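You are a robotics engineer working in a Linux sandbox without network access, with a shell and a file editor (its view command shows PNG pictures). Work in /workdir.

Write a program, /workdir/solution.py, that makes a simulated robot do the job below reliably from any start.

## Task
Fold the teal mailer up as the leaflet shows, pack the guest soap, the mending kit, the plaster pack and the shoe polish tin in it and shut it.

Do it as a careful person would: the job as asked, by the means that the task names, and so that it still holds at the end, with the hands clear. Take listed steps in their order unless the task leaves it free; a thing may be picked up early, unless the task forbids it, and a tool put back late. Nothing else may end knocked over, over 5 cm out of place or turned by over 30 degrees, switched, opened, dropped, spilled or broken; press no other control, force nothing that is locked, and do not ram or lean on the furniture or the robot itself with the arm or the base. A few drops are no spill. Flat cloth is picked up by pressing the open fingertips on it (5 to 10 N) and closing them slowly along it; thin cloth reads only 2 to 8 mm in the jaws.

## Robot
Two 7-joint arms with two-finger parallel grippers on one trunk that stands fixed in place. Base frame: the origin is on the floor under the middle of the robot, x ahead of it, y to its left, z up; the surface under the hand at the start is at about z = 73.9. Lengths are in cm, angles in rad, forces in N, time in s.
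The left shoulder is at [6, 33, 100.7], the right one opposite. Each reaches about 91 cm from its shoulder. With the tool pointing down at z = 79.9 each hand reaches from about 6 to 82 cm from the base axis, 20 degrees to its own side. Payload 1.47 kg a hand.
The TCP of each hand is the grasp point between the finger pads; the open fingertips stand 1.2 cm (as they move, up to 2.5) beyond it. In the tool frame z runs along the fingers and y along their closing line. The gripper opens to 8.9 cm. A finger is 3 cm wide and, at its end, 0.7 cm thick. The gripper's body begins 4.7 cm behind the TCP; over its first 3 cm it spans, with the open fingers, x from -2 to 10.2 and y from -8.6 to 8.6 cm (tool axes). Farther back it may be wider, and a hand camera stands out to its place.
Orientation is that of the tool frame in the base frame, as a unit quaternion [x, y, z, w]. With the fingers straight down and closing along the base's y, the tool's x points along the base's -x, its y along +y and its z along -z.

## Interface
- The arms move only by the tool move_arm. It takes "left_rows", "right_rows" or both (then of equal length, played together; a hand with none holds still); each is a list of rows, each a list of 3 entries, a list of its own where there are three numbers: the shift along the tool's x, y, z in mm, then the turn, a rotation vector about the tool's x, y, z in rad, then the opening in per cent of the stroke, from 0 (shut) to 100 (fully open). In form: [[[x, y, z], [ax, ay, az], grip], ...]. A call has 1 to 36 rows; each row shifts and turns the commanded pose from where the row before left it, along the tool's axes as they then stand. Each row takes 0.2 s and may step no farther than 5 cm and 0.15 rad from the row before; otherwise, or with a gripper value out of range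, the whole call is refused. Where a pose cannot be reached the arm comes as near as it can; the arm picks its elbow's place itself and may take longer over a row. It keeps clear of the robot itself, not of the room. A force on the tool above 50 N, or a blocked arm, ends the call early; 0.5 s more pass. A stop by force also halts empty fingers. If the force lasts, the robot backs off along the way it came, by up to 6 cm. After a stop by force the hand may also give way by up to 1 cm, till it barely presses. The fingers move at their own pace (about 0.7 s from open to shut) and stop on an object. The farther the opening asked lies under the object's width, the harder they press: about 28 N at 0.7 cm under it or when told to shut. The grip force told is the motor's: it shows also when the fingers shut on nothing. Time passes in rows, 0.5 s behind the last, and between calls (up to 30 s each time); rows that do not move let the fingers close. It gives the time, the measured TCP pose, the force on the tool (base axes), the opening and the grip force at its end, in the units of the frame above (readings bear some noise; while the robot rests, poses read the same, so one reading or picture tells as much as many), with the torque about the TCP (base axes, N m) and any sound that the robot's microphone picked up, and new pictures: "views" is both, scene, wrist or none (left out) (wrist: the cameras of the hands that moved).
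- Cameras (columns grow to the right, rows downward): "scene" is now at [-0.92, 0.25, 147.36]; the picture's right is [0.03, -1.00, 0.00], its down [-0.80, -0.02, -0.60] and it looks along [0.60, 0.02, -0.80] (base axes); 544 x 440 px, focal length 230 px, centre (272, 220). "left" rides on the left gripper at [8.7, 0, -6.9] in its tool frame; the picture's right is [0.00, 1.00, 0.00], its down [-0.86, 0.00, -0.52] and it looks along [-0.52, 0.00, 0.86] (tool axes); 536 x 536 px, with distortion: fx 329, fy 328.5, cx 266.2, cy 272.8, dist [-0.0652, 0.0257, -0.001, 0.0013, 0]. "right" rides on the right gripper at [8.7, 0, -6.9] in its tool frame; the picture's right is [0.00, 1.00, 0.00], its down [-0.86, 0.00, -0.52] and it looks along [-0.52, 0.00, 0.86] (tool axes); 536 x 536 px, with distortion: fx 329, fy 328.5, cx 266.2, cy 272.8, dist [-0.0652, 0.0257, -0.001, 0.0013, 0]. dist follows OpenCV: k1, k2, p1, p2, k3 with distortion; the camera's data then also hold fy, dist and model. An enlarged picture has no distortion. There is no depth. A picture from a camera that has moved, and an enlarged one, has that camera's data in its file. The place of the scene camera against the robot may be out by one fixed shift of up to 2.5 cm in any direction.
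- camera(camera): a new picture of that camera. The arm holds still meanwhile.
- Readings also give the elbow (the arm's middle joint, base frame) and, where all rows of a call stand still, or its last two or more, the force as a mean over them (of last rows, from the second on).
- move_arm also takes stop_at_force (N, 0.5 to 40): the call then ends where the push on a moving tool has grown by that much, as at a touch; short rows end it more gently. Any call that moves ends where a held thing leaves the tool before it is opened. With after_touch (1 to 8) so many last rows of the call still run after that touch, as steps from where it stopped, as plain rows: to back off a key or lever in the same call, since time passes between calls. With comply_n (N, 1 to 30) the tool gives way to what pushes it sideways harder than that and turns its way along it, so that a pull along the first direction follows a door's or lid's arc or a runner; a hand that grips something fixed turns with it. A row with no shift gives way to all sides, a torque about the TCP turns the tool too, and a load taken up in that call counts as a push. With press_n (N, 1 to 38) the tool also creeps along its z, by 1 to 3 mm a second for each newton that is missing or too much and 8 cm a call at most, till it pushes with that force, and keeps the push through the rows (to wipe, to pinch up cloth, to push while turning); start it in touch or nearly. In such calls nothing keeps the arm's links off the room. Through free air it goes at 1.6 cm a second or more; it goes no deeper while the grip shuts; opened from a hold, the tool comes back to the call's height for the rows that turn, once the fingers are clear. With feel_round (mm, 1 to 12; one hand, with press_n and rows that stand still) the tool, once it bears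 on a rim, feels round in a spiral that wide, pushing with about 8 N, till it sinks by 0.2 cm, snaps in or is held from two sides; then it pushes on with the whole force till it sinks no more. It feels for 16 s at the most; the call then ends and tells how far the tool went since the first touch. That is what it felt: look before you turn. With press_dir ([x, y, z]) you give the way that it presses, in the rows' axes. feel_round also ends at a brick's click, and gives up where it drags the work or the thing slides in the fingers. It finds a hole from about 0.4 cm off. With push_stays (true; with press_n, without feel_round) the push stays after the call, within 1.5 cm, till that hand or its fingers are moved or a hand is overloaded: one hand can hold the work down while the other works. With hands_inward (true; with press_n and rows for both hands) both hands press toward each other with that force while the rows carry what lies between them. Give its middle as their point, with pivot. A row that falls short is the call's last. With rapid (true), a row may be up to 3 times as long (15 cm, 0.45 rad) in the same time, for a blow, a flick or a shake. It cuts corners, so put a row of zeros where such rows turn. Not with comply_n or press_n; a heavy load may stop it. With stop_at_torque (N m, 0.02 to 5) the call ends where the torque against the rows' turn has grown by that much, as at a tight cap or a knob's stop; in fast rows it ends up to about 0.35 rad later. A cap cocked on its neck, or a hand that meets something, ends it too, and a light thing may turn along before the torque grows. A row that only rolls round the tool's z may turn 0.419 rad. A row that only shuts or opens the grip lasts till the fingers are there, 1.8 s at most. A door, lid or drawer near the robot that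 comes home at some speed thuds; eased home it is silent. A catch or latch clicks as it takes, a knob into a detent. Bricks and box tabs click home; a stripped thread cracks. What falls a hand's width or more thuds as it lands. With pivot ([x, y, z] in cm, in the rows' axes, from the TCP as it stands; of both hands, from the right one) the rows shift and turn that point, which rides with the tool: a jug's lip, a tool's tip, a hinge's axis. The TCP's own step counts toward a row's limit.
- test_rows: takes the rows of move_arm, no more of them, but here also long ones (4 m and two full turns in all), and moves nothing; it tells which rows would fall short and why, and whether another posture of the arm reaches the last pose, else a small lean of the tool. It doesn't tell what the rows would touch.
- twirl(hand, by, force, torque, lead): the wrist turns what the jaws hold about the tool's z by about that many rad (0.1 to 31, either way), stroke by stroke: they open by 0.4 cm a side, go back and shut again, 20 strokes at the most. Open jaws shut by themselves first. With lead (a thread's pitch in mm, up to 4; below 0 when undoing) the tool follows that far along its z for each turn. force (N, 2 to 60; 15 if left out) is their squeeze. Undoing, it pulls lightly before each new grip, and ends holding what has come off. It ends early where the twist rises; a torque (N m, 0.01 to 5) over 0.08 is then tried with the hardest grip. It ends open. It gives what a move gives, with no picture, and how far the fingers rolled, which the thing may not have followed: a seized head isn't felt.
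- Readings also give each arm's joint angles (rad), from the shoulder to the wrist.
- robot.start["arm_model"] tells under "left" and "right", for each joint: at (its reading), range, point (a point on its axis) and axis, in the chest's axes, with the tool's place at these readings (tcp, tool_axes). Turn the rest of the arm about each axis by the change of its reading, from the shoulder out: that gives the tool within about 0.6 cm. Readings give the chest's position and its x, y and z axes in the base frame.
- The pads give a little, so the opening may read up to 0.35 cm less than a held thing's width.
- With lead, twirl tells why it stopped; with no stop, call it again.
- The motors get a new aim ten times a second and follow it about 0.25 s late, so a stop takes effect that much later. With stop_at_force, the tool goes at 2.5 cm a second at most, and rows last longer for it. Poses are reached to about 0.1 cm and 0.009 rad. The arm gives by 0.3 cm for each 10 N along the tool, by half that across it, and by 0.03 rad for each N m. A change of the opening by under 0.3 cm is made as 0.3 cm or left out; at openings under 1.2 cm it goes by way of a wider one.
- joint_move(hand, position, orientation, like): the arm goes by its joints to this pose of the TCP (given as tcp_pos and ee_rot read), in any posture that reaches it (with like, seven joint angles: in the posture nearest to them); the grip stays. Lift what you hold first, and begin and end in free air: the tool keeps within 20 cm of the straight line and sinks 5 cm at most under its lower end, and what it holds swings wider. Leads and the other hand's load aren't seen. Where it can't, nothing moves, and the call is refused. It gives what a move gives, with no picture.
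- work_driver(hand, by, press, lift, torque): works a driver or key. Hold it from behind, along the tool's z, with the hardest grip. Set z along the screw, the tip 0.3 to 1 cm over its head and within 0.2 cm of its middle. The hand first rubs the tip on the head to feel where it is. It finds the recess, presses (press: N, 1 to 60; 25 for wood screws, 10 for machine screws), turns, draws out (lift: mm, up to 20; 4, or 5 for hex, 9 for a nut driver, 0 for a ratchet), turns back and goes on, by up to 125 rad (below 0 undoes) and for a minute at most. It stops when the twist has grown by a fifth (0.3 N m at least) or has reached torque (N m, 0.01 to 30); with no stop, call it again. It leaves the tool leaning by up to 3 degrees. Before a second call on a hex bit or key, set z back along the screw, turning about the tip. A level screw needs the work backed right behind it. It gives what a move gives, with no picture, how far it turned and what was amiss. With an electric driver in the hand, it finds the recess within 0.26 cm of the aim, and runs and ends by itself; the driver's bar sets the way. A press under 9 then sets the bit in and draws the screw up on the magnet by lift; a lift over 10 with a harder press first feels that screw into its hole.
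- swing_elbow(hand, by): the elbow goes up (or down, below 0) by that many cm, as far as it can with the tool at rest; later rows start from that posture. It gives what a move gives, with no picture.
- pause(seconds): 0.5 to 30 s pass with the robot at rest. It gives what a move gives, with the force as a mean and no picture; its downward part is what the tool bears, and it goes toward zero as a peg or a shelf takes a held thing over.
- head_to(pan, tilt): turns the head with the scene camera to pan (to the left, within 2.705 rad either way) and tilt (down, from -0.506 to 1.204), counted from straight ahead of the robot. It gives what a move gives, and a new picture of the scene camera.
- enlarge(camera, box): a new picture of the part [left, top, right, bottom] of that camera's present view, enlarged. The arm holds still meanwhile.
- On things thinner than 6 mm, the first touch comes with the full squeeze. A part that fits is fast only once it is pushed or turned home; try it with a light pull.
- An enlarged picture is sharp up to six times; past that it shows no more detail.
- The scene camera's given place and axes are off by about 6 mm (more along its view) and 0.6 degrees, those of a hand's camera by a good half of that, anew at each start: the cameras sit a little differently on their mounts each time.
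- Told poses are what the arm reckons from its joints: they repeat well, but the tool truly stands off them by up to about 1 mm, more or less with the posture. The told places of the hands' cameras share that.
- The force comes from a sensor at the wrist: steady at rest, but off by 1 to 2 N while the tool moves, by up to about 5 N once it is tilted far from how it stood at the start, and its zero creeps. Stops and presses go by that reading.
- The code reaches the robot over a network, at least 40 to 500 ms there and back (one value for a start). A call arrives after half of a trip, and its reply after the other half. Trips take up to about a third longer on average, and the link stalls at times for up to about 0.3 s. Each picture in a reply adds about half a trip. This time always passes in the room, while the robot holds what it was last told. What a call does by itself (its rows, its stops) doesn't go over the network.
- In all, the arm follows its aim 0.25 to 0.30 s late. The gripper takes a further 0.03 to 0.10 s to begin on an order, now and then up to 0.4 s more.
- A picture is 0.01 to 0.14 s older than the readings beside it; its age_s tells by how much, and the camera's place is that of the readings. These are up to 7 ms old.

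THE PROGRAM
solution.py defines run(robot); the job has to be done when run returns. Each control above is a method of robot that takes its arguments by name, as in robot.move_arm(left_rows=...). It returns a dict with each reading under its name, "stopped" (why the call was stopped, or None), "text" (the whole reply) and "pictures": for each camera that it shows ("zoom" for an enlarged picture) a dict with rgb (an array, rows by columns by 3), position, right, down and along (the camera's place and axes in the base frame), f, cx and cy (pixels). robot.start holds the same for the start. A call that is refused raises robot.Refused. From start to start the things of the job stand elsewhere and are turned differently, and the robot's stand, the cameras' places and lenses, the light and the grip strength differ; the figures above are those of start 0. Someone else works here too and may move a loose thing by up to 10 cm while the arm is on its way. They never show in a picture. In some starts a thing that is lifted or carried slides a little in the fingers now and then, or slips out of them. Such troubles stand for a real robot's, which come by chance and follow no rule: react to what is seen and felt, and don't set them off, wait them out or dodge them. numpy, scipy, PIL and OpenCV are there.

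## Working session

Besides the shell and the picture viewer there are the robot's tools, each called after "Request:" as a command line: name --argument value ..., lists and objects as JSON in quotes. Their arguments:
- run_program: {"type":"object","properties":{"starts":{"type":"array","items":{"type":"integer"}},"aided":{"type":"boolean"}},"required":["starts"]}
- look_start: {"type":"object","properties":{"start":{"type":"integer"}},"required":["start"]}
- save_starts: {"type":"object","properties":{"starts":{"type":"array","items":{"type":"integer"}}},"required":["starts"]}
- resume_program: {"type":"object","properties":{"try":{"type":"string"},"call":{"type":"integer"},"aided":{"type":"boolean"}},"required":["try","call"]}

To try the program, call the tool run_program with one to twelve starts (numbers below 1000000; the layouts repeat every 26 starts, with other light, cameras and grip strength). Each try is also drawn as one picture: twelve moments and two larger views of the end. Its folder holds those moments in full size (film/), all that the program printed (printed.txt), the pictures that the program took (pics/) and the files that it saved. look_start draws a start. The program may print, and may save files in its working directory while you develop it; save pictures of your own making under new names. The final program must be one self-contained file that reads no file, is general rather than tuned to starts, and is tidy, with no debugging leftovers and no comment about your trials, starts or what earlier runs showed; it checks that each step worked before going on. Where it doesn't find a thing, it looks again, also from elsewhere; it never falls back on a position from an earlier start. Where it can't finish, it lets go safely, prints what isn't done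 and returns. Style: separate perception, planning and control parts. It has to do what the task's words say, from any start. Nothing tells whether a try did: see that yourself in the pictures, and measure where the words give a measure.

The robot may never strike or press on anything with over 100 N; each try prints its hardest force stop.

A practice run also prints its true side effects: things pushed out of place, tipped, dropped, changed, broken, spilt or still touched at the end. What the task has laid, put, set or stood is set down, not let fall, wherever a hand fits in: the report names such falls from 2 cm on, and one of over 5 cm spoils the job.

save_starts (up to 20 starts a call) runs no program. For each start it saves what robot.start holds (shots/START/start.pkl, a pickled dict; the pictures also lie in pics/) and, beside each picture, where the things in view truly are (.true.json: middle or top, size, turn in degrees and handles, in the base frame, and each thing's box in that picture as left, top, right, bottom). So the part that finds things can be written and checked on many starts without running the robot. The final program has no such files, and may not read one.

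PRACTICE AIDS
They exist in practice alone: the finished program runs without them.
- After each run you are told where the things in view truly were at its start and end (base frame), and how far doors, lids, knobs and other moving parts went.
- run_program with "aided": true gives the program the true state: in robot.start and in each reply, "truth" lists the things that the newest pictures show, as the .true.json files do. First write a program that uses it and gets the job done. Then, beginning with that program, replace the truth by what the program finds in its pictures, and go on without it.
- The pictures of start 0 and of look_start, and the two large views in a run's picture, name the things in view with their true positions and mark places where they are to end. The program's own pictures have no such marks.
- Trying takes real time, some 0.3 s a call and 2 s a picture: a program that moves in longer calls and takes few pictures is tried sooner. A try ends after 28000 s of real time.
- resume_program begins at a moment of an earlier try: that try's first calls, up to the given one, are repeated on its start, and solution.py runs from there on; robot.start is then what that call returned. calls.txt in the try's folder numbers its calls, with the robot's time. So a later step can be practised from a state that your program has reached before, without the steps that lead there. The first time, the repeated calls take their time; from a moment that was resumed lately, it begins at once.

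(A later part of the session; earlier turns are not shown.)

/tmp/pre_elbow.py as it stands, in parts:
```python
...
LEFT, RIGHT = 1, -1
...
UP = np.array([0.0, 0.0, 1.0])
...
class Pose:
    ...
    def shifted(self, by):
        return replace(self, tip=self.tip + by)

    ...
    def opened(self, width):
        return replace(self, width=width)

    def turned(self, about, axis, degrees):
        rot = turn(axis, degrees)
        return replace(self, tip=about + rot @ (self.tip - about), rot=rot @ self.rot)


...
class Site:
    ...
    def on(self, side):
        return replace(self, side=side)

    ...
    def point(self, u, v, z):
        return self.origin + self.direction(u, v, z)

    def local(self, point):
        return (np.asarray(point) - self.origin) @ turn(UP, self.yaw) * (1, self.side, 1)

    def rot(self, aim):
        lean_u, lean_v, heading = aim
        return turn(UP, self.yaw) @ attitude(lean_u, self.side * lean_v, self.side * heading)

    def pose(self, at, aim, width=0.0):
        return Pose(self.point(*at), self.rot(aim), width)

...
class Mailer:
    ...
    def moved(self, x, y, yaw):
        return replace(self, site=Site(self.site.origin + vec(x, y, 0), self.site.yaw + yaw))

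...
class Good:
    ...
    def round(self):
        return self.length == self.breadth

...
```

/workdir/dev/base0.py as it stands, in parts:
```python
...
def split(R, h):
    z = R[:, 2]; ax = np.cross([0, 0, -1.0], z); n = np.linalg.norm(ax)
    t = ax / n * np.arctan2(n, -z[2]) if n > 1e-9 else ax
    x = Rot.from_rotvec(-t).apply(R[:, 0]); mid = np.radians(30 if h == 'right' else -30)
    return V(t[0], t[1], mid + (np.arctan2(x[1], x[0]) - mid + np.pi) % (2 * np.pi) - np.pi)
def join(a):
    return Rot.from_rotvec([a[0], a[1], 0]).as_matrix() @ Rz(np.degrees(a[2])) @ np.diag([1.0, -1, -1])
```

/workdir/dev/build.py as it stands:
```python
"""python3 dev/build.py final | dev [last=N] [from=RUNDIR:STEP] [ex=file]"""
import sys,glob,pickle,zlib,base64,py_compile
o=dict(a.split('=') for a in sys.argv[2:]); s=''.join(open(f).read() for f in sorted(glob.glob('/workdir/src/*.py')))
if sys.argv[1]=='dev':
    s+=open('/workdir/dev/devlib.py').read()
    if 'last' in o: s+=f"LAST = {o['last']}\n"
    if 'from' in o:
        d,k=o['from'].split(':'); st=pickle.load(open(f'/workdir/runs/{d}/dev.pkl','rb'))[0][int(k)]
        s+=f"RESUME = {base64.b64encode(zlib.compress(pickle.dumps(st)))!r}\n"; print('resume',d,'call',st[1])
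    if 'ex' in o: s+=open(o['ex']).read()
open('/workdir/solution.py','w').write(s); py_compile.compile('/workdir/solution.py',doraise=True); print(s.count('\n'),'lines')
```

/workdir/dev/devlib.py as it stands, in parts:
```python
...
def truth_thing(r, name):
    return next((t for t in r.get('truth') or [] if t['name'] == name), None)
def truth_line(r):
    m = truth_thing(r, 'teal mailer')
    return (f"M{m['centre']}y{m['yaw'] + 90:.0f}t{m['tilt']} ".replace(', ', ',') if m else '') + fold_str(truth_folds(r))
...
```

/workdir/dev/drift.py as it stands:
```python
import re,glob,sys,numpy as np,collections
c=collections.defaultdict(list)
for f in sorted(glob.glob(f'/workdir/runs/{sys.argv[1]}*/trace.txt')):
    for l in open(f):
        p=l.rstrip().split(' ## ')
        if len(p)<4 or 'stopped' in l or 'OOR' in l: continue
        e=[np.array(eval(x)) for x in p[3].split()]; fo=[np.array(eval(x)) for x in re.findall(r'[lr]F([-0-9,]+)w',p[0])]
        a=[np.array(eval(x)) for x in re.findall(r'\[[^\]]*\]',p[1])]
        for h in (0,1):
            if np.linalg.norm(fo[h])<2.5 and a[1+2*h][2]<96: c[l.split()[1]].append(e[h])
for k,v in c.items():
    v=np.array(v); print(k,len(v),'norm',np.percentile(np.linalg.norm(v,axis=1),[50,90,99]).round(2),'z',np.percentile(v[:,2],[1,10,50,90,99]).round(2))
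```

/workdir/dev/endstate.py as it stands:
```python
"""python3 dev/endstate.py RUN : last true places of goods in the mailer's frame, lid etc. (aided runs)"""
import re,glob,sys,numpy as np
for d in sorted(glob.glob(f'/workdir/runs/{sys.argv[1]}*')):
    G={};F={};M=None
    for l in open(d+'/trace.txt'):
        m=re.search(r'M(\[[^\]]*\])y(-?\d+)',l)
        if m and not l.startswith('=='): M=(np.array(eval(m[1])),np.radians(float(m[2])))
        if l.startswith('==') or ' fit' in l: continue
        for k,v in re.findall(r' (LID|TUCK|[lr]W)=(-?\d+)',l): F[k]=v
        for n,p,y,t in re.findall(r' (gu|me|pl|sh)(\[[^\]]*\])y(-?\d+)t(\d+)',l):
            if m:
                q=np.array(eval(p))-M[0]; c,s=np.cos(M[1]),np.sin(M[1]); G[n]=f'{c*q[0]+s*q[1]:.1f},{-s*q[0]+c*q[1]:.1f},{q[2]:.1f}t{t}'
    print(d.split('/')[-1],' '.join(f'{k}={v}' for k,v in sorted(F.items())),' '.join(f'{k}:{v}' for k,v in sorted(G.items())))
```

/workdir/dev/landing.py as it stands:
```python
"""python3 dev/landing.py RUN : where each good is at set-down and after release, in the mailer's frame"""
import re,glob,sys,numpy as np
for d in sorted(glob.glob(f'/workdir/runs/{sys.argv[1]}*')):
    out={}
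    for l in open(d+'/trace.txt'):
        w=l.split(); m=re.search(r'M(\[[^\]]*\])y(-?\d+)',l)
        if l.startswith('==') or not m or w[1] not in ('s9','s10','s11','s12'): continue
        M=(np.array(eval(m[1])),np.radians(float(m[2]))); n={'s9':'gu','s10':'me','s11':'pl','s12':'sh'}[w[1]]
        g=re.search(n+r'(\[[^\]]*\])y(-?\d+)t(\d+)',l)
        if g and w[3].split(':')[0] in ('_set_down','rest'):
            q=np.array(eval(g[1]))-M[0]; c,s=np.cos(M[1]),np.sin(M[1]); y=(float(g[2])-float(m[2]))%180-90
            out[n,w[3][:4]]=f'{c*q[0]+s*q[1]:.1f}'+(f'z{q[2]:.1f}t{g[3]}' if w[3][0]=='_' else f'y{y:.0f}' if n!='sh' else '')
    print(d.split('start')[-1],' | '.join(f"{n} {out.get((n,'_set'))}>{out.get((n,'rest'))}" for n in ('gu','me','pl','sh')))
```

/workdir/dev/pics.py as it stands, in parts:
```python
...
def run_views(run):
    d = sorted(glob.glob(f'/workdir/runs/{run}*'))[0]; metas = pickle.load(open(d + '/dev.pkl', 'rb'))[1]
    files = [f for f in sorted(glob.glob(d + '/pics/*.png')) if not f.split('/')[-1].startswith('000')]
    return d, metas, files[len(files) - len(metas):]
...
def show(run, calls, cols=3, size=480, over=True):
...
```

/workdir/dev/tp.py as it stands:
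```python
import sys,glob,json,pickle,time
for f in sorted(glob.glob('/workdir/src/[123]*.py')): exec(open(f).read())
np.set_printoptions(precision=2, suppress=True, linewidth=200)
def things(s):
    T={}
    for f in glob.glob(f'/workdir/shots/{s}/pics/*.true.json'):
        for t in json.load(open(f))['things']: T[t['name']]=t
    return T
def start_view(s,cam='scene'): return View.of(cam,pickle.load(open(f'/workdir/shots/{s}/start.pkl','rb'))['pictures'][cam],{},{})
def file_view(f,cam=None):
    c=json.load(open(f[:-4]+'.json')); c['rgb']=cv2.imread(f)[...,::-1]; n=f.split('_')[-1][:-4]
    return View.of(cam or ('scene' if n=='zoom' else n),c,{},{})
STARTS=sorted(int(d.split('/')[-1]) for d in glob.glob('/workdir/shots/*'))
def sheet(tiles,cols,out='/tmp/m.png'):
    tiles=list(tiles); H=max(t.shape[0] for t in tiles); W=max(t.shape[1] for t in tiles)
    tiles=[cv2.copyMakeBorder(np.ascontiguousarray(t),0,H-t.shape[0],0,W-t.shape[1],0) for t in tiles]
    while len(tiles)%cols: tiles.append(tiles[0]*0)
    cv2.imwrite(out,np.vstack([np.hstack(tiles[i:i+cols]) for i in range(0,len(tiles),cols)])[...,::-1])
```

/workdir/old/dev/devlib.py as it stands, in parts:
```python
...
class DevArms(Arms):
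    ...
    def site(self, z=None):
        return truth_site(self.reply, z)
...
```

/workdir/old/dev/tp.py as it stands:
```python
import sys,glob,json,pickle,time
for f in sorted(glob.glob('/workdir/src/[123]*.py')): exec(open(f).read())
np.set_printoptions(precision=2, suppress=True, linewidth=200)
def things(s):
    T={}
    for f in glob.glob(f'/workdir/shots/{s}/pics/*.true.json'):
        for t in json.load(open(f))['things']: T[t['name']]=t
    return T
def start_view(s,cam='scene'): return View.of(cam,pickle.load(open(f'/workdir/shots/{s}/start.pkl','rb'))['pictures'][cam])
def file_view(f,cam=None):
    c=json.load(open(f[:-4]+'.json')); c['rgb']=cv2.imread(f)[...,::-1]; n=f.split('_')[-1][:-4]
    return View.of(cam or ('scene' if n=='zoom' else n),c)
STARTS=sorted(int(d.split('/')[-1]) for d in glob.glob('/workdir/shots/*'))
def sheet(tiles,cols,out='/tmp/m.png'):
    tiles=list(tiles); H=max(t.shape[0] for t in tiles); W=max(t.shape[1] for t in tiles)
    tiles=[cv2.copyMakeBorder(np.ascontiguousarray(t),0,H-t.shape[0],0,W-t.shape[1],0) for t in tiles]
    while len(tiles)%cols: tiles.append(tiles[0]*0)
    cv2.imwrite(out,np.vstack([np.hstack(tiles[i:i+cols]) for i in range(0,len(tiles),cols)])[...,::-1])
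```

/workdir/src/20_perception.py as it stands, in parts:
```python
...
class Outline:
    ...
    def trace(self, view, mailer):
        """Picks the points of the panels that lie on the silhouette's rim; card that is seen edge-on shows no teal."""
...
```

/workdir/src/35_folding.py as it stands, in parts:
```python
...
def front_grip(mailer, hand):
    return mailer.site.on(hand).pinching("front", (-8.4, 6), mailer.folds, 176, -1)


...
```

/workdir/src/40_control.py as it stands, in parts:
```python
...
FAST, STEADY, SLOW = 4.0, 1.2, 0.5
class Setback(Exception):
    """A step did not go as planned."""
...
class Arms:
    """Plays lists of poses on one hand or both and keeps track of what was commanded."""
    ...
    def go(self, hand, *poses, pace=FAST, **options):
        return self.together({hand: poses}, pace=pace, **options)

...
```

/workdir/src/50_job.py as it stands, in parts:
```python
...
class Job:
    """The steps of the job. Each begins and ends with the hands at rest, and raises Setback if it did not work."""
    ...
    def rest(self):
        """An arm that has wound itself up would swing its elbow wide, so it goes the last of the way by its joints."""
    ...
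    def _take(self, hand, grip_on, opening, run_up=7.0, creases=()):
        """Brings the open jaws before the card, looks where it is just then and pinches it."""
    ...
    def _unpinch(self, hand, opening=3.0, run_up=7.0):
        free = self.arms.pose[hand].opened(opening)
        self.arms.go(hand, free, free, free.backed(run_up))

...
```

```bash
cd /workdir && cat > dev/jumps.py <<'E'
import re,glob,sys,numpy as np
for f in sorted(glob.glob(f'/workdir/runs/{sys.argv[1]}*/trace.txt')):
    last={};out=[]
    for l in open(f):
        if l.startswith('==') or ' fit' in l: continue
        w=l.split(); fn=w[3].split(':')[0]
        for n,p in re.findall(r' (gu|me|pl|sh|M)(\[[^\]]*\])y',l):
            p=np.array(eval(p))
            if n in last and np.linalg.norm((p-last[n])[:2])>2.5 and fn not in ('_slide_blank','fold_back_wall','pack','_set_aside','_set_down','_release') and abs(p[2]-last[n][2])<.5 and np.linalg.norm(p-last[n])<12:
                out.append(f'{w[0]}{w[1]}:{fn}:{n}:{np.linalg.norm((p-last[n])[:2]):.0f}')
            last[n]=p
    if out: print(f.split('/')[-2],' '.join(out))
E
python3 dev/jumps.py '04[2-9]'
```

```text
045_start20 24s1:_reach_for:pl:3 25s1:_reach_for:pl:3 26s1:_reach_for:pl:3
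046_start10 272s12:_reach_for:sh:6
046_start12 26s1:_pick:me:5 27s1:_pick:me:4
047_start19 49s1:_pick:gu:3 50s1:_pick:gu:6
047_start21 25s1:_reach_for:pl:4
047_start8 33s1:_reach_for:pl:6 35s1:_reach_for:pl:4
049_start37 281s11:_reach_for:pl:6 283s11:_reach_for:pl:3
```

```bash
cd /workdir && cat > ex/faults.py <<'E'

# ---- dev: deliberate mistakes, to practise the recovery ----
def _plan():
    c = truth_thing(SPY.start, 'teal mailer')['centre']
    return PLANS[min(PLANS, key=lambda k: np.hypot(k[0] - c[0], k[1] - c[1]))]
def _due(kind):
    p = _plan(); f = p.get(SPY.step)
    if f and f[0] == kind: del p[SPY.step]; print('FAULT', SPY.step, f, 'call', SPY.n); return f
_together, _attempt = Arms.together, Job.attempt
def _tg(s, paths, pace=FAST, **o):
    where = [f.name for f in _tb.extract_stack() if hasattr(Job, f.name)][-1]; h = next(iter(paths)); P = paths[h]; job = SPY.job
    if where == 'pack' and pace == 2.5:
        if f := _due('drop'):
            side = job.mailer.site.on(h); z = side.local(P[-1].tip)[2]
            _together(s, {h: [*P[:4], replace(P[-1], tip=side.point(f[1], f[2], z))]}, pace, **o)
            _together(s, {h: [s.pose[h].opened(8.5)] * 2}); raise Setback('fault')
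        if f := _due('stand'):
            up = s.pose[h].shifted(UP * 5); ax = up.rot[:, 1]
            t = max((up.turned(up.tip, ax, a) for a in (84, -84)), key=lambda p: -p.rot[2, 2])
            _together(s, {h: [up, t]}); _together(s, {h: [t.shifted(-UP * 5)]}, SLOW, stop_at_force=4)
            _together(s, {h: [s.pose[h].opened(8.5)] * 2}); raise Setback('fault')
    f = _plan().get(SPY.step)
    if f and f[0] == 'cut' and where == f[1] and len(P) >= f[2] and (len(f) < 5 or f[4] == h) and _due('cut'):
        _together(s, {k: v[:f[3]] for k, v in paths.items()}, pace, **o); raise Setback('fault')
    return _together(s, paths, pace, **o)
Arms.together = _tg
def attempt(job, *a):
    if f := _due('move'):
        m = job.mailer; job._take(LEFT, front_grip, 4)
        job.arms.go(LEFT, front_grip(job.mailer.moved(*f[1:]), LEFT), pace=STEADY); job._unpinch(LEFT); job.rest(); job.mailer = m
    return _attempt(job, *a)
Job.attempt = attempt
E
cat > ex/f1.py <<'E'
PLANS = {
 (50.7, -9.6): {4: ('move', 5, 6, 0), 10: ('drop', -2.8, 5), 13: ('cut', '_approach', 9, 5)},
 (43.4, 10.9): {6: ('cut', '_roll_side', 3, 1), 11: ('drop', -2.8, 14), 13: ('move', 4, -7, 0)},
 (49.5, -8.6): {7: ('move', 6, -4, 10), 8: ('cut', '_fold_wing', 12, 6, LEFT), 9: ('drop', -1, 4.5), 12: ('drop', -2.8, 6)},
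 (58.1, 2.7): {7: ('cut', '_click_home', 5, 2), 10: ('move', 3, -6, -8), 11: ('stand',)},
 (54.3, 11.4): {3: ('cut', 'fold_back_wall', 15, 8), 5: ('cut', '_fold_ear', 12, 6), 9: ('stand',), 10: ('drop', -2.8, 9.5), 11: ('drop', -2.8, 11)},
}
E
cat ex/faults.py ex/f1.py > /tmp/f.py; python3 dev/build.py dev ex=/tmp/f.py
```

```text
2074 lines
```

Request:
run_program --starts '[33,34,36,38,40]' --aided true

```text
start 33: the program ran to its end; ended at 916 s after 418 calls; force stops 0; side effects: gp mending was dropped, not set down; mending kit was let fall 9 cm into its place; picture: runs/050_start33/film.png
truly, at the start (base frame, cm): teal mailer middle [50.7, -9.6, 73.6], turned -90.0 degrees; guest soap middle [47.6, 25.0, 74.4], turned 42.0 degrees; teal mailer inside top [51.1, -9.6, 73.8], turned -90.0 degrees; mending kit middle [58.0, 16.9, 74.3], turned 170.0 degrees; plaster pack middle [48.4, -39.7, 74.3], turned -169.0 degrees; shoe polish tin middle [61.1, -34.3, 74.3], turned 23.0 degrees; teal mailer right inner wall middle [50.6, -29.0, 73.6], turned to 0.0 degrees (shut 90.0, open 0.0); teal mailer right wall top middle [50.6, -25.6, 73.6], turned to 0.0 degrees (shut 90.0, open 0.0); teal mailer right back ear middle [58.9, -21.3, 73.6], turned to 0.0 degrees (shut 90.0, open 0.0); teal mailer right outer wall middle [50.6, -22.3, 73.6], turned to -0.0 degrees (shut 90.0, open 0.0); teal mailer right lid wing middle [67.4, -20.4, 73.6], turned to 0.0 degrees (shut 90.0, open 0.0); teal mailer left inner wall middle [50.7, 9.8, 73.6], turned to 0.0 degrees (shut 90.0, open 0.0); teal mailer left wall top middle [50.7, 6.4, 73.6], turned to 0.0 degrees (shut 90.0, open 0.0); teal mailer left front ear middle [42.4, 2.0, 73.6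], turned to -0.0 degrees (shut 90.0, open 0.0); teal mailer left outer wall middle [50.7, 3.0, 73.6], turned to -0.0 degrees (shut 90.0, open 0.0); teal mailer right front ear middle [42.3, -21.2, 73.6], turned to -0.0 degrees (shut 90.0, open 0.0)
truly, at the end (base frame, cm): teal mailer middle [51.1, 0.0, 73.6], turned -92.0 degrees; guest soap middle [53.9, 4.2, 74.7], turned -92.0 degrees; teal mailer inside top [51.5, 0.0, 73.8], turned -92.0 degrees; mending kit middle [48.5, 5.4, 74.6], turned 90.0 degrees; teal mailer left wall top middle [51.3, 9.3, 79.7], turned to 92.0 degrees (shut 90.0, open 0.0); teal mailer right wall top middle [50.8, -9.3, 79.7], turned to 90.5 degrees (shut 90.0, open 0.0); teal mailer left outer wall middle [51.4, 9.6, 76.7], turned to 89.5 degrees (shut 90.0, open 0.0); teal mailer right outer wall middle [50.8, -9.6, 76.7], turned to 89.5 degrees (shut 90.0, open 0.0); teal mailer left lid wing middle [51.2, 8.4, 78.3], turned to 91.5 degrees (shut 90.0, open 0.0); teal mailer right lid wing middle [50.7, -8.4, 78.3], turned to 90.7 degrees (shut 90.0, open 0.0); teal mailer left front ear middle [48.3, 9.4, 76.6], turned to 89.5 degrees (shut 90.0, open 0.0); teal mailer left inner wall middle [51.3, 8.9, 76.7], turned to 87.3 degrees (shut 90.0, open 0.0); teal mailer right inner wall middle [50.8, -8.9, 76.7], turned to 88.9 degrees (shut 90.0, open 0.0)
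truly, parts that move: teal mailer right inner wall turns from 90 (shut) to 0 (open) degrees: 0 at the start, 0 to 109 on the way, 88.9 at the end; teal mailer right wall top turns from 90 (shut) to 0 (open) degrees: 0 at the start, 0 to 98.2 on the way, 90.5 at the end; teal mailer right back ear turns from 90 (shut) to 0 (open) degrees: 0 at the start, -1 to 160.3 on the way, 89.5 at the end; teal mailer right outer wall turns from 90 (shut) to 0 (open) degrees: -0 at the start, -0 to 90.4 on the way, 89.5 at the end; teal mailer right lid wing turns from 90 (shut) to 0 (open) degrees: 0 at the start, -5.6 to 172 on the way, 90.7 at the end; teal mailer left inner wall turns from 90 (shut) to 0 (open) degrees: 0 at the start, 0 to 107.4 on the way, 87.3 at the end; teal mailer left wall top turns from 90 (shut) to 0 (open) degrees: 0 at the start, 0 to 98 on the way, 92 at the end; teal mailer left front ear turns from 90 (shut) to 0 (open) degrees: -0 at the start, -27.2 to 172 on the way, 89.5 at the end
FAULT 4 ('move', 5, 6, 0) call 91
Setback: the mailer has been moved
FAULT 10 ('drop', -2.8, 5) call 298
Setback: fault
FAULT 13 ('cut', '_approach', 9, 5) call 347
Setback: fault
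Setback: something holds the lid up
Setback: something holds the lid up
Setback: something holds the lid up
Setback: something holds the lid up
GAVE UP 13 shutting the lid

start 34: the program ran to its end; ended at 893 s after 418 calls; force stops 0; side effects: none; picture: runs/050_start34/film.png
truly, at the start (base frame, cm): teal mailer middle [43.3, 10.9, 74.7], turned -81.0 degrees; guest soap middle [56.5, 38.1, 75.5], turned 114.0 degrees; teal mailer inside top [43.7, 11.0, 74.9], turned -81.0 degrees; mending kit middle [64.5, 49.6, 75.4], turned 153.0 degrees; plaster pack middle [57.8, -6.2, 75.4], turned -96.0 degrees; shoe polish tin middle [52.4, -21.8, 75.4], turned 168.0 degrees; teal mailer right wall top middle [45.9, -4.9, 74.7], turned to 0.0 degrees (shut 90.0, open 0.0); teal mailer right inner wall middle [46.5, -8.2, 74.7], turned to 0.0 degrees (shut 90.0, open 0.0); teal mailer right outer wall middle [45.4, -1.6, 74.7], turned to -0.0 degrees (shut 90.0, open 0.0); teal mailer right front ear middle [37.0, -1.9, 74.7], turned to -0.0 degrees (shut 90.0, open 0.0); teal mailer right back ear middle [53.4, 0.8, 74.7], turned to 0.0 degrees (shut 90.0, open 0.0); teal mailer left inner wall middle [40.2, 30.0, 74.7], turned to 0.0 degrees (shut 90.0, open 0.0); teal mailer left wall top middle [40.8, 26.8, 74.7], turned to 0.0 degrees (shut 90.0, open 0.0); teal mailer right lid wing middle [61.6, 3.1, 74.7], turned to 0.0 degrees (shut 90.0, open 0.0); teal mailer left outer wall middle [41.3, 23.4, 74.7], turned to -0.0 degrees (shut 90.0, open 0.0); teal mailer front wall middle [35.0, 9.6, 74.7], turned to -0.0 degrees (shut 90.0, open 0.0)
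truly, at the end (base frame, cm): teal mailer middle [48.9, -0.1, 74.7], turned -89.0 degrees; guest soap middle [51.6, 4.6, 75.8], turned 91.0 degrees; mending kit middle [46.8, 3.9, 75.7], turned 91.0 degrees; plaster pack middle [51.9, -3.7, 75.7], turned -88.0 degrees; shoe polish tin middle [47.0, -4.6, 75.7], turned -174.0 degrees; teal mailer right wall top middle [49.0, -9.3, 80.8], turned to 92.8 degrees (shut 90.0, open 0.0); teal mailer left wall top middle [48.7, 9.2, 80.8], turned to 92.2 degrees (shut 90.0, open 0.0); teal mailer right outer wall middle [49.0, -9.7, 77.8], turned to 89.6 degrees (shut 90.0, open 0.0); teal mailer left outer wall middle [48.7, 9.5, 77.8], turned to 89.6 degrees (shut 90.0, open 0.0); teal mailer right back ear middle [52.0, -9.3, 77.6], turned to 89.5 degrees (shut 90.0, open 0.0); teal mailer right front ear middle [45.9, -9.4, 77.7], turned to 89.5 degrees (shut 90.0, open 0.0); teal mailer right inner wall middle [49.0, -8.9, 77.8], turned to 86.5 degrees (shut 90.0, open 0.0); teal mailer left inner wall middle [48.7, 8.8, 77.8], turned to 87.1 degrees (shut 90.0, open 0.0); teal mailer left front ear middle [45.7, 9.2, 77.7], turned to 89.5 degrees (shut 90.0, open 0.0); teal mailer right lid wing middle [49.1, -8.5, 78.4], turned to 90.9 degrees (shut 90.0, open 0.0); teal mailer left lid wing middle [48.9, 8.4, 78.4], turned to 90.9 degrees (shut 90.0, open 0.0)
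truly, parts that move: teal mailer right wall top turns from 90 (shut) to 0 (open) degrees: 0 at the start, 0 to 98.1 on the way, 92.8 at the end; teal mailer right inner wall turns from 90 (shut) to 0 (open) degrees: 0 at the start, 0 to 108.3 on the way, 86.5 at the end; teal mailer right outer wall turns from 90 (shut) to 0 (open) degrees: -0 at the start, -0 to 90.4 on the way, 89.6 at the end; teal mailer right front ear turns from 90 (shut) to 0 (open) degrees: -0 at the start, -28.8 to 168.9 on the way, 89.5 at the end; teal mailer right back ear turns from 90 (shut) to 0 (open) degrees: 0 at the start, -0.9 to 163.9 on the way, 89.5 at the end; teal mailer left inner wall turns from 90 (shut) to 0 (open) degrees: 0 at the start, 0 to 108.2 on the way, 87.1 at the end; teal mailer left wall top turns from 90 (shut) to 0 (open) degrees: 0 at the start, 0 to 98.4 on the way, 92.2 at the end; teal mailer right lid wing turns from 90 (shut) to 0 (open) degrees: 0 at the start, -6.3 to 172 on the way, 90.9 at the end
FAULT 6 ('cut', '_roll_side', 3, 1) call 171
Setback: fault
FAULT 11 ('drop', -2.8, 14) call 319
Setback: fault
FAULT 13 ('move', 4, -7, 0) call 369
finished

start 36: the program ran to its end; ended at 1098 s after 447 calls; force stops 0; side effects: gp polish was dropped, not set down; shoe polish tin was let fall 9 cm into its place; picture: runs/050_start36/film.png
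truly, at the start (base frame, cm): teal mailer middle [49.5, -8.6, 73.9], turned -107.0 degrees; guest soap middle [57.7, 30.6, 74.6], turned 98.0 degrees; teal mailer inside top [49.9, -8.7, 74.0], turned -107.0 degrees; mending kit middle [71.8, 25.8, 74.6], turned -139.0 degrees; plaster pack middle [45.6, -37.4, 74.6], turned -53.0 degrees; shoe polish tin middle [54.2, -45.2, 74.6], turned 38.0 degrees; teal mailer right back ear middle [54.0, -22.1, 73.9], turned to 0.0 degrees (shut 90.0, open 0.0); teal mailer right inner wall middle [43.8, -27.1, 73.9], turned to 0.0 degrees (shut 90.0, open 0.0); teal mailer right wall top middle [44.8, -23.9, 73.9], turned to 0.0 degrees (shut 90.0, open 0.0); teal mailer right outer wall middle [45.8, -20.7, 73.9], turned to -0.0 degrees (shut 90.0, open 0.0); teal mailer right lid wing middle [62.4, -23.7, 73.9], turned to 0.0 degrees (shut 90.0, open 0.0); teal mailer left front ear middle [45.0, 5.0, 73.9], turned to -0.0 degrees (shut 90.0, open 0.0); teal mailer left inner wall middle [55.2, 9.9, 73.9], turned to 0.0 degrees (shut 90.0, open 0.0); teal mailer left wall top middle [54.3, 6.7, 73.9], turned to 0.0 degrees (shut 90.0, open 0.0); teal mailer left outer wall middle [53.3, 3.5, 73.9], turned to -0.0 degrees (shut 90.0, open 0.0); teal mailer right front ear middle [38.1, -17.2, 73.9], turned to -0.0 degrees (shut 90.0, open 0.0)
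truly, at the end (base frame, cm): teal mailer middle [50.8, 0.0, 73.9], turned -90.0 degrees; guest soap middle [49.3, 4.9, 74.9], turned -93.0 degrees; teal mailer inside top [51.2, 0.0, 74.0], turned -90.0 degrees; mending kit middle [53.4, 3.8, 74.9], turned -91.0 degrees; plaster pack middle [53.6, -4.0, 74.9], turned 92.0 degrees; teal mailer right wall top middle [50.8, -9.3, 80.0], turned to 92.8 degrees (shut 90.0, open 0.0); teal mailer left wall top middle [50.7, 9.3, 80.0], turned to 91.8 degrees (shut 90.0, open 0.0); teal mailer right outer wall middle [50.8, -9.6, 76.9], turned to 89.6 degrees (shut 90.0, open 0.0); teal mailer left outer wall middle [50.7, 9.6, 76.9], turned to 89.5 degrees (shut 90.0, open 0.0); teal mailer left lid wing middle [50.6, 8.4, 78.5], turned to 91.8 degrees (shut 90.0, open 0.0); teal mailer right lid wing middle [50.7, -8.2, 78.5], turned to 95.8 degrees (shut 90.0, open 0.0); teal mailer left front ear middle [47.6, 9.3, 76.8], turned to 89.5 degrees (shut 90.0, open 0.0); teal mailer right inner wall middle [50.8, -8.9, 76.9], turned to 86.5 degrees (shut 90.0, open 0.0); teal mailer left inner wall middle [50.7, 8.9, 77.0], turned to 87.5 degrees (shut 90.0, open 0.0)
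truly, parts that move: teal mailer right back ear turns from 90 (shut) to 0 (open) degrees: 0 at the start, -1.2 to 160.7 on the way, 89.5 at the end; teal mailer right inner wall turns from 90 (shut) to 0 (open) degrees: 0 at the start, 0 to 108 on the way, 86.5 at the end; teal mailer right wall top turns from 90 (shut) to 0 (open) degrees: 0 at the start, 0 to 98.1 on the way, 92.8 at the end; teal mailer right outer wall turns from 90 (shut) to 0 (open) degrees: -0 at the start, -0 to 90.4 on the way, 89.6 at the end; teal mailer right lid wing turns from 90 (shut) to 0 (open) degrees: 0 at the start, -3.2 to 172 on the way, 95.8 at the end; teal mailer left front ear turns from 90 (shut) to 0 (open) degrees: -0 at the start, -24.3 to 172 on the way, 89.5 at the end; teal mailer left inner wall turns from 90 (shut) to 0 (open) degrees: 0 at the start, 0 to 110.2 on the way, 87.5 at the end; teal mailer left wall top turns from 90 (shut) to 0 (open) degrees: 0 at the start, 0 to 96.4 on the way, 91.8 at the end
FAULT 7 ('move', 6, -4, 10) call 174
Setback: the mailer has been moved
FAULT 8 ('cut', '_fold_wing', 12, 6, 1) call 258
Setback: fault
FAULT 9 ('drop', -1, 4.5) call 311
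Setback: fault
FAULT 12 ('drop', -2.8, 6) call 357
Setback: fault
Setback: something holds the lid up
Setback: something holds the lid up
Setback: something holds the lid up
Setback: something holds the lid up
Setback: something holds the lid up
GAVE UP 13 shutting the lid

start 38: the program ran to its end; ended at 1097 s after 473 calls; force stops 0; side effects: none; picture: runs/050_start38/film.png
truly, at the start (base frame, cm): teal mailer middle [58.1, 2.8, 74.7], turned -101.0 degrees; guest soap middle [50.7, 27.0, 75.5], turned -25.0 degrees; teal mailer inside top [58.5, 2.7, 74.9], turned -101.0 degrees; mending kit middle [63.1, 29.6, 75.4], turned 6.0 degrees; plaster pack middle [75.3, -42.8, 75.4], turned -57.0 degrees; shoe polish tin middle [71.5, -27.2, 75.4], turned 129.0 degrees; teal mailer left front ear middle [52.2, 15.8, 74.7], turned to -0.0 degrees (shut 90.0, open 0.0); teal mailer front wall middle [49.8, 4.4, 74.7], turned to 0.0 degrees (shut 90.0, open 0.0); teal mailer right front ear middle [47.7, -7.0, 74.7], turned to -0.0 degrees (shut 90.0, open 0.0); teal mailer left outer wall middle [60.5, 15.2, 74.7], turned to -0.0 degrees (shut 90.0, open 0.0); teal mailer left wall top middle [61.2, 18.5, 74.7], turned to 0.0 degrees (shut 90.0, open 0.0); teal mailer left inner wall middle [61.9, 21.8, 74.7], turned to 0.0 degrees (shut 90.0, open 0.0); teal mailer right inner wall middle [54.3, -16.2, 74.7], turned to 0.0 degrees (shut 90.0, open 0.0); teal mailer right wall top middle [54.9, -12.9, 74.7], turned to 0.0 degrees (shut 90.0, open 0.0); teal mailer right outer wall middle [55.6, -9.6, 74.7], turned to -0.0 degrees (shut 90.0, open 0.0); teal mailer left back ear middle [68.5, 12.5, 74.7], turned to 0.0 degrees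 (shut 90.0, open 0.0)
truly, at the end (base frame, cm): teal mailer middle [51.7, -0.1, 74.7], turned -90.0 degrees; guest soap middle [54.3, 4.5, 75.8], turned -91.0 degrees; teal mailer inside top [52.1, -0.1, 74.9], turned -90.0 degrees; mending kit middle [49.4, 3.9, 75.7], turned -91.0 degrees; plaster pack middle [54.4, -3.7, 75.7], turned 89.0 degrees; shoe polish tin middle [49.7, -4.5, 75.7], turned 143.0 degrees; teal mailer right wall top middle [51.7, -9.4, 80.8], turned to 92.8 degrees (shut 90.0, open 0.0); teal mailer left wall top middle [51.8, 9.1, 80.8], turned to 90.6 degrees (shut 90.0, open 0.0); teal mailer right outer wall middle [51.7, -9.7, 77.8], turned to 89.6 degrees (shut 90.0, open 0.0); teal mailer left outer wall middle [51.8, 9.5, 77.8], turned to 89.5 degrees (shut 90.0, open 0.0); teal mailer right front ear middle [48.7, -9.4, 77.7], turned to 89.5 degrees (shut 90.0, open 0.0); teal mailer left front ear middle [48.7, 9.1, 77.7], turned to 89.5 degrees (shut 90.0, open 0.0); teal mailer right back ear middle [54.7, -9.4, 77.6], turned to 89.5 degrees (shut 90.0, open 0.0); teal mailer right inner wall middle [51.7, -9.0, 77.8], turned to 86.5 degrees (shut 90.0, open 0.0); teal mailer right lid wing middle [51.8, -8.5, 78.4], turned to 91.6 degrees (shut 90.0, open 0.0); teal mailer left inner wall middle [51.8, 8.7, 77.8], turned to 88.7 degrees (shut 90.0, open 0.0)
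truly, parts that move: teal mailer left front ear turns from 90 (shut) to 0 (open) degrees: -0 at the start, -24.3 to 171.2 on the way, 89.5 at the end; teal mailer front wall turns from 90 (shut) to 0 (open) degrees: 0 at the start, 0 to 146 on the way, 89.3 at the end; teal mailer right front ear turns from 90 (shut) to 0 (open) degrees: -0 at the start, -24.3 to 172 on the way, 89.5 at the end; teal mailer left outer wall turns from 90 (shut) to 0 (open) degrees: -0 at the start, -0 to 90.6 on the way, 89.5 at the end; teal mailer left wall top turns from 90 (shut) to 0 (open) degrees: 0 at the start, 0 to 95 on the way, 90.6 at the end; teal mailer left inner wall turns from 90 (shut) to 0 (open) degrees: 0 at the start, 0 to 109.9 on the way, 88.7 at the end; teal mailer right inner wall turns from 90 (shut) to 0 (open) degrees: 0 at the start, 0 to 110 on the way, 86.5 at the end; teal mailer right wall top turns from 90 (shut) to 0 (open) degrees: 0 at the start, 0 to 98 on the way, 92.8 at the end
Setback: stopped in row 7 (left hand): the held thing left the tool; the commanded pose is now the measured one
FAULT 7 ('cut', '_click_home', 5, 2) call 207
Setback: fault
Setback: a wing has not folded in
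FAULT 10 ('move', 3, -6, -8) call 322
Setback: the mailer has been moved
FAULT 11 ('stand',) call 369
Setback: a pose is out of reach
Setback: stopped in row 22 (right hand): the held thing left the tool; the commanded pose is now the measured one
finished

start 40: the program ran to its end; ended at 183 s after 102 calls; force stops 0; side effects: none; picture: runs/050_start40/film.png
truly, at the start (base frame, cm): teal mailer middle [54.3, 11.4, 73.8], turned -110.0 degrees; guest soap middle [73.2, 31.2, 74.6], turned 35.0 degrees; teal mailer inside top [54.7, 11.3, 74.0], turned -110.0 degrees; mending kit middle [54.6, 44.6, 74.5], turned 15.0 degrees; plaster pack middle [52.2, -26.8, 74.5], turned 42.0 degrees; shoe polish tin middle [60.2, -14.2, 74.5], turned -165.0 degrees; teal mailer right inner wall middle [47.6, -6.7, 73.8], turned to 0.0 degrees (shut 90.0, open 0.0); teal mailer right wall top middle [48.7, -3.6, 73.8], turned to 0.0 degrees (shut 90.0, open 0.0); teal mailer right outer wall middle [49.9, -0.4, 73.8], turned to -0.0 degrees (shut 90.0, open 0.0); teal mailer right front ear middle [42.5, 3.4, 73.8], turned to -0.0 degrees (shut 90.0, open 0.0); teal mailer right back ear middle [58.0, -2.4, 73.8], turned to 0.0 degrees (shut 90.0, open 0.0); teal mailer left front ear middle [50.5, 25.2, 73.8], turned to -0.0 degrees (shut 90.0, open 0.0); teal mailer left inner wall middle [61.0, 29.6, 73.8], turned to 0.0 degrees (shut 90.0, open 0.0); teal mailer left wall top middle [59.8, 26.5, 73.8], turned to 0.0 degrees (shut 90.0, open 0.0); teal mailer right lid wing middle [66.3, -4.4, 73.8], turned to 0.0 degrees (shut 90.0, open 0.0); teal mailer front wall middle [46.4, 14.3, 73.8], turned to 0.0 degrees (shut 90.0, open 0.0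)
truly, at the end (base frame, cm): teal mailer middle [49.2, 0.3, 76.0], turned -85.0 degrees; guest soap middle [73.2, 31.2, 74.6], turned 35.0 degrees; teal mailer inside top [49.6, 0.4, 76.0], turned -85.0 degrees; mending kit middle [54.6, 44.6, 74.5], turned 15.0 degrees; plaster pack middle [52.1, -36.1, 74.5], turned 43.0 degrees; shoe polish tin middle [66.6, -29.0, 74.5], turned -165.0 degrees; teal mailer left inner wall middle [47.4, 19.6, 76.0], turned to 0.0 degrees (shut 90.0, open 0.0); teal mailer right inner wall middle [51.0, -18.9, 76.1], turned to -0.1 degrees (shut 90.0, open 0.0); teal mailer left wall top middle [47.7, 16.3, 76.0], turned to 0.0 degrees (shut 90.0, open 0.0); teal mailer right wall top middle [50.7, -15.6, 76.0], turned to -0.2 degrees (shut 90.0, open 0.0); teal mailer right front ear middle [45.1, -11.7, 81.0], turned to -9.7 degrees (shut 90.0, open 0.0); teal mailer left front ear middle [42.9, 11.4, 81.0], turned to -9.7 degrees (shut 90.0, open 0.0); teal mailer left outer wall middle [48.0, 12.9, 76.0], turned to -0.0 degrees (shut 90.0, open 0.0); teal mailer right outer wall middle [50.4, -12.3, 76.0], turned to 0.7 degrees (shut 90.0, open 0.0); teal mailer left back ear middle [56.0, 12.6, 73.8], turned to 0.0 degrees (shut 90.0, open 0.0); teal mailer left lid wing middle [64.5, 12.5, 74.3], turned to 0.0 degrees (shut 90.0, open 0.0)
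truly, parts that move: teal mailer right inner wall turns from 90 (shut) to 0 (open) degrees: 0 at the start, -0.1 to 0 on the way, -0.1 at the end; teal mailer right wall top turns from 90 (shut) to 0 (open) degrees: 0 at the start, -0.2 to 0 on the way, -0.2 at the end; teal mailer right outer wall turns from 90 (shut) to 0 (open) degrees: -0 at the start, -0 to 1 on the way, 0.7 at the end; teal mailer right front ear turns from 90 (shut) to 0 (open) degrees: -0 at the start, -26.8 to 0.1 on the way, -9.7 at the end; teal mailer right back ear turns from 90 (shut) to 0 (open) degrees: 0 at the start, 0 to 0 on the way, -0 at the end; teal mailer left front ear turns from 90 (shut) to 0 (open) degrees: -0 at the start, -26.8 to -0 on the way, -9.7 at the end; teal mailer left inner wall turns from 90 (shut) to 0 (open) degrees: 0 at the start, 0 to 0 on the way, 0 at the end; teal mailer left wall top turns from 90 (shut) to 0 (open) degrees: 0 at the start, 0 to 0 on the way, 0 at the end
FAULT 3 ('cut', 'fold_back_wall', 15, 8) call 79
Setback: fault
Setback: the mailer does not look as it should
Setback: the mailer does not look as it should
Setback: the mailer does not look as it should
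Setback: the mailer does not look as it should
GAVE UP 3 folding the back wall
```

```bash
cd /workdir; cat > dev/slips.py <<'E'
import re,glob,sys,numpy as np
for f in sorted(glob.glob(f'/workdir/runs/{sys.argv[1]}*/trace.txt')):
    L=[l for l in open(f) if ' move ' in l or ' join ' in l]
    for a,l in zip(L,L[1:]):
        w=l.split()
        if 'left the tool' in l and w[3].split(':')[0] in ('pack','_set_aside','_set_down'):
            h=int('right hand' in l); t=lambda l:np.array(eval(re.findall(r'\[[^\]]*\]',l.split(' ## ')[1])[1+2*h]))
            print(f.split('/')[-2],w[1],w[3].split(':')[0],re.search(r'row \d+',l)[0],'dt',int(w[4][1:])-int(a.split()[4][1:]),'moved',(t(l)-t(a)).round(1),'at',t(l).round(0),w[5+h])
E
python3 dev/slips.py '0[45]'; dev/t 050_start38 8 | head -40
```

```text
040_start9 s1 _set_aside row 11 dt 3 moved [ -2.8 -17.6   1.5] at [ 57. -26.  79.] rF0,0,2w4.97
040_start9 s10 _set_aside row 6 dt 2 moved [-6.9 -4.9  0.9] at [ 75. -27.  78.] rF0,0,3w5.63
042_start0 s10 pack row 21 dt 5 moved [-17.4 -27.    8.7] at [49.  2. 85.] lF1,1,0w5.76
042_start0 s12 pack row 9 dt 3 moved [-12.6   4.6   3.2] at [ 52. -27.  80.] rF0,0,0w4.40
042_start5 s10 pack row 11 dt 3 moved [-12.8 -10.8   3.1] at [49. 28. 81.] lF-1,0,1w5.76
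042_start5 s11 pack row 12 dt 4 moved [-0.1  2.9  2.8] at [ 47. -32.  80.] rF1,1,0w5.95
043_start13 s11 pack row 17 dt 4 moved [-7.  28.5  7.4] at [ 49. -20.  84.] rF0,0,0w6.00
045_start7 s9 pack row 20 dt 4 moved [-0.5 -6.7  3. ] at [48. 29. 79.] lF0,0,1w5.12
046_start14 s12 pack row 13 dt 3 moved [-15.5   7.9   6.6] at [ 51. -21.  84.] rF0,1,-1w4.41
047_start15 s1 _set_aside row 10 dt 4 moved [3.6 7.6 1. ] at [67. 29. 77.] lF0,0,0w5.73
047_start8 s10 pack row 12 dt 3 moved [-12.4 -16.2   3. ] at [52. 33. 80.] lF0,0,0w5.75
047_start9 s1 _set_aside row 4 dt 2 moved [-2.  -2.2  1.1] at [ 27. -56.  78.] rF0,-1,2w4.32
048_start30 s1 _set_aside row 6 dt 2 moved [ 5.  -4.8  1. ] at [ 63. -26.  78.] rF0,0,0w4.41
049_start25 s12 pack row 8 dt 2 moved [-9.8  0.4  2.9] at [ 57. -26.  80.] rF1,0,0w4.36
049_start32 s12 pack row 9 dt 3 moved [-5.7 11.1  3.9] at [ 48. -25.  81.] rF0,1,0w4.22
050_start38 s1 _set_aside row 7 dt 2 moved [0.1 8.8 1. ] at [51. 36. 79.] lF0,0,0w3.24
050_start38 s11 pack row 22 dt 6 moved [-11.3   5.1   2.8] at [ 63. -38.  80.] rF-1,0,0w5.92
242  _take:508 rw4.04 M[51.4,0.3,74.7]y0t0 B=89 F=89 LID=-11 rIN=86 rTOP=93 
244 2 m0.90 d0.2,0.2,-0  0.2s
245  _pinch:517 rw4.04 M[51.4,0.3,74.7]y0t0 B=89 F=89 LID=-11 rIN=86 rTOP=93 
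246  _approach:524 rw4.04 M[51.4,0.3,74.7]y0t0 B=89 F=89 LID=-11 rIN=86 rTOP=93 
247  _pinch:519 rw0.28 M[51.4,0.3,74.8]y0t0 B=89 F=90 LID=-11 rIN=86 rTOP=93 
248 1 m1.00 d0.2,0.1,-0  0.1s
249  fold_tuck_and_wings:821 rw0.28 M[51.3,0.3,74.8]y0t0 B=89 F=90 LID=-11 rIN=86 rTOP=93 
250  _take:508 lF-2,0,0w6.04 rw0.28 M[51.3,0.3,74.8]y0t0 B=89 F=90 rIN=86 rTOP=93 
252 2 m0.86 d0.3,0.1,-0 LID=-10(-11) TUCK=1(1) 0.2s
253  _pinch:517 lw6.04 rw0.28 M[51.3,0.3,74.8]y0t0 B=89 F=90 rIN=86 rTOP=93 
254  _approach:524 lF-2,0,1w6.04 rw0.28 M[51.3,0.3,74.8]y0t0 B=89 F=90 LID=-11 rIN=86 rTOP=93 
255  _pinch:519 lF-2,-1,1w0.32 rw0.28 M[51.3,0.3,74.8]y0t0 B=89 F=90 LID=-10 rIN=86 rTOP=93 
256  fold_tuck_and_wings:825 lF-4,-2,1w0.32 rw0.28 M[51.5,0.3,74.8]y0t0 F=90 LID=-11 TUCK=111 rIN=86 rTOP=93 
257 s8 swin fold_tuck_and_wings:826 lF-4,-2,1w0.32 rw0.28 M[51.4,0.3,74.8]y0t0 F=90 LID=-11 TUCK=112 rIN=86 rTOP=93 
258  fold_tuck_and_wings:826 lF-2,0,1w0.32 rw0.28 M[51.4,0.3,74.8]y0t0 B=89 F=90 LID=-12 TUCK=57 rIN=86 rTOP=93 
259  _unpinch:541 lF-2,0,1w0.28 rw3.00 M[51.5,0.3,74.8]y0t0 F=90 LID=-12 TUCK=56 rIN=86 rTOP=93 
260  fold_tuck_and_wings:829 lF-2,0,1w0.28 M[51.6,0.3,74.8]y0t0 B=90 LID=-12 TUCK=56 rTOP=93 
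261  _fold_wing:847 lF-2,0,1w0.28 rw5.00 M[51.6,0.3,74.7]y0t0 LID=-12 TUCK=56 rIN=86 rTOP=93 
262  _fold_wing:848 lF0,8,3w0.32 rF-2,-8,0w3.20 M[52.5,1.1,74.8]y1t1 B=90 LID=-11 TUCK=55 rIN=86 rTOP=93 rW=101 
263  _fold_wing:850 lF-2,1,1w0.28 rw5.04 M[51.5,0.5,74.8]y-1t1 LID=-13 TUCK=56 rIN=86 rTOP=93 rW=74 
264  _fold_wing:851 lF-2,0,1w0.28 rw5.04 M[51.5,0.4,74.8]y-1t1 B=90 LID=-13 TUCK=56 rTOP=93 rW=52 
265  _release:648 lF-2,0,1w1.48 rw5.04 M[51.5,0.4,74.7]y-1t0 LID=-12 TUCK=56 rIN=86 rTOP=93 rW=52 
266  _release:651 lF-2,0,1w1.48 rw5.04 M[51.5,0.4,74.7]y-1t0 LID=-12 TUCK=56 rIN=86 rTOP=93 rW=52 
267  _withdraw:500 lF-2,0,1w1.48 rw5.04 M[51.5,0.4,74.7]y-1t0 B=90 LID=-12 TUCK=56 rIN=86 rTOP=93 rW=52 
268  _release:648 lF-2,0,1w1.48 rw6.24 M[51.5,0.4,74.7]y-1t0 B=90 LID=-12 TUCK=56 rIN=86 rTOP=93 rW=52 
269  _release:651 lF-2,0,0w1.48 rw6.24 M[51.5,0.4,74.7]y-1t0 LID=-12 TUCK=56 rIN=86 rTOP=93 rW=52 
270  _withdraw:500 lF-2,0,1w1.48 rw6.24 M[51.5,0.4,74.7]y-1t0 TUCK=56 rIN=86 rTOP=93 rW=52 
271  rest:492 M[51.5,0.4,74.7]y-1t0 rTOP=93 rW=52 
272 1 m0.89 d0.2,0.1,0 LID=-11(-12) TUCK=57(56) 0.1s
272 1 m0.89 d0.2,0.1,0 LID=-11(-12) TUCK=56(56) 0.1s
272 1 m0.89 d0.2,0.1,-0 LID=-9(-12) TUCK=55(56) 0.1s
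272 1 m0.89 d0.2,0.1,-0 LID=-9(-12) TUCK=55(56) 0.1s
273  _take:508 rw4.04 M[51.5,0.4,74.7]y-1t0 B=90 F=90 LID=-12 TUCK=56 rIN=86 rTOP=93 rW=52 
275 2 m0.91 d0.2,0.1,-0  0.2s
276  _pinch:517 rw4.04 M[51.5,0.4,74.7]y-1t0 B=90 F=90 LID=-12 TUCK=56 rIN=86 rTOP=93 rW=52 
277  _approach:524 rw4.04 M[51.5,0.4,74.7]y-1t0 B=90 F=90 LID=-12 rIN=86 rTOP=93 rW=52 
278  _pinch:519 rw0.28 M[51.6,0.4,74.7]y-1t0 B=90 F=90 LID=-12 rIN=86 rTOP=93 rW=52 
279 1 m1.00 d0.2,-0.0,-1  0.1s
280  fold_tuck_and_wings:821 rw0.28 M[51.6,0.4,74.7]y-1t0 B=90 F=90 LID=-12 rIN=86 rTOP=93 rW=52 
281  _take:508 lw6.00 rw0.28 M[51.5,0.4,74.7]y-1t0 B=90 F=90 TUCK=56 rIN=86 rTOP=93 rW=52 
```

```bash
cd /workdir && dev/t 050_start40 3 | head -30; python3 - <<'E'
exec(open('/workdir/dev/pics.py').read())
d,m,f=run_views('050_start40'); print([x['call'] for x in m][-14:]); show('050_start40',[m[-1]['call']],1,544,False)
E
```

```text
69  _take:508 lw4.05 M[45.9,-0.1,73.8]y1t0 F=77 lFE=-10 rFE=-10 
71 2 m0.92 d0.1,-0.1,1  0.2s
72  _pinch:517 lw4.05 M[45.9,-0.1,73.8]y1t0 F=77 lFE=-10 rFE=-10 
73  _approach:524 lw4.05 M[45.9,-0.1,73.8]y1t0 F=77 lFE=-10 rFE=-10 
74  _pinch:519 lw0.27 M[46.0,0.0,73.9]y2t0 F=80 lFE=-10 rFE=-10 
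75 1 m0.95 d0.3,-0.1,-0  0.1s
76  fold_back_wall:687 lw0.27 rw4.96 M[44.9,0.2,90.8]y0t39 F=67 lFE=-10 rFE=-10 
77  _pinch:517 lw0.27 rw4.96 M[44.9,0.2,90.7]y0t39 F=67 lFE=-10 rFE=-10 
78  _approach:524 lw0.27 rw4.96 M[44.9,0.2,90.7]y0t39 F=67 lFE=-10 
79  _pinch:519 lw0.27 rw0.27 M[45.0,0.2,90.7]y1t39 F=67 TUCK=2 lFE=-10 rW=21 
80  fold_back_wall:693 lF-4,1,-2w0.32 rF4,-1,2w0.32 M[50.7,0.2,77.8]y-1t5 B=66 F=84 LID=10 lFE=-10 rW=-4 
81 s3 swin _release:648 lF-4,1,-2w0.32 rF4,-1,2w0.32 M[50.8,0.3,77.8]y0t4 B=69 F=83 LID=8 lFE=-10 rW=-4 
82  _release:648 lw0.32 rw1.51 M[50.9,0.2,79.0]y0t15 F=93 lFE=-10 rW=7 
83  _release:651 lw0.27 rw1.48 M[50.8,0.3,75.8]y1t20 B=22 F=58 lFE=-10 rFE=-10 
84  _withdraw:500 lw0.27 rw1.48 M[50.8,0.2,75.7]y0t20 B=22 F=58 lFE=-10 rFE=-10 
85  _let_go:338 lF0,0,2w0.27 rw1.48 M[51.1,0.2,73.8]y0t0 B=22 F=78 lFE=-10 rFE=-10 stopped in row 10 (left hand): TOUCH; 
86  _release:648 lw1.48 rw1.48 M[50.6,0.3,74.9]y2t12 B=22 F=72 lFE=-10 rFE=-10 
87  _release:651 lw1.48 rw1.48 M[49.2,0.3,76.0]y5t23 B=23 F=70 lFE=-10 rFE=-10 
88  _withdraw:500 lw1.48 rw1.48 M[49.2,0.3,76.0]y5t23 lFE=-10 rFE=-10 
89  rest:492 M[49.2,0.3,76.0]y5t23 lFE=-10 rFE=-10 
90  rest:496 M[49.2,0.3,76.0]y5t23 lFE=-10 rFE=-10 
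[71, 75, 91, 92, 93, 94, 95, 96, 97, 98, 99, 100, 101, 102]
```

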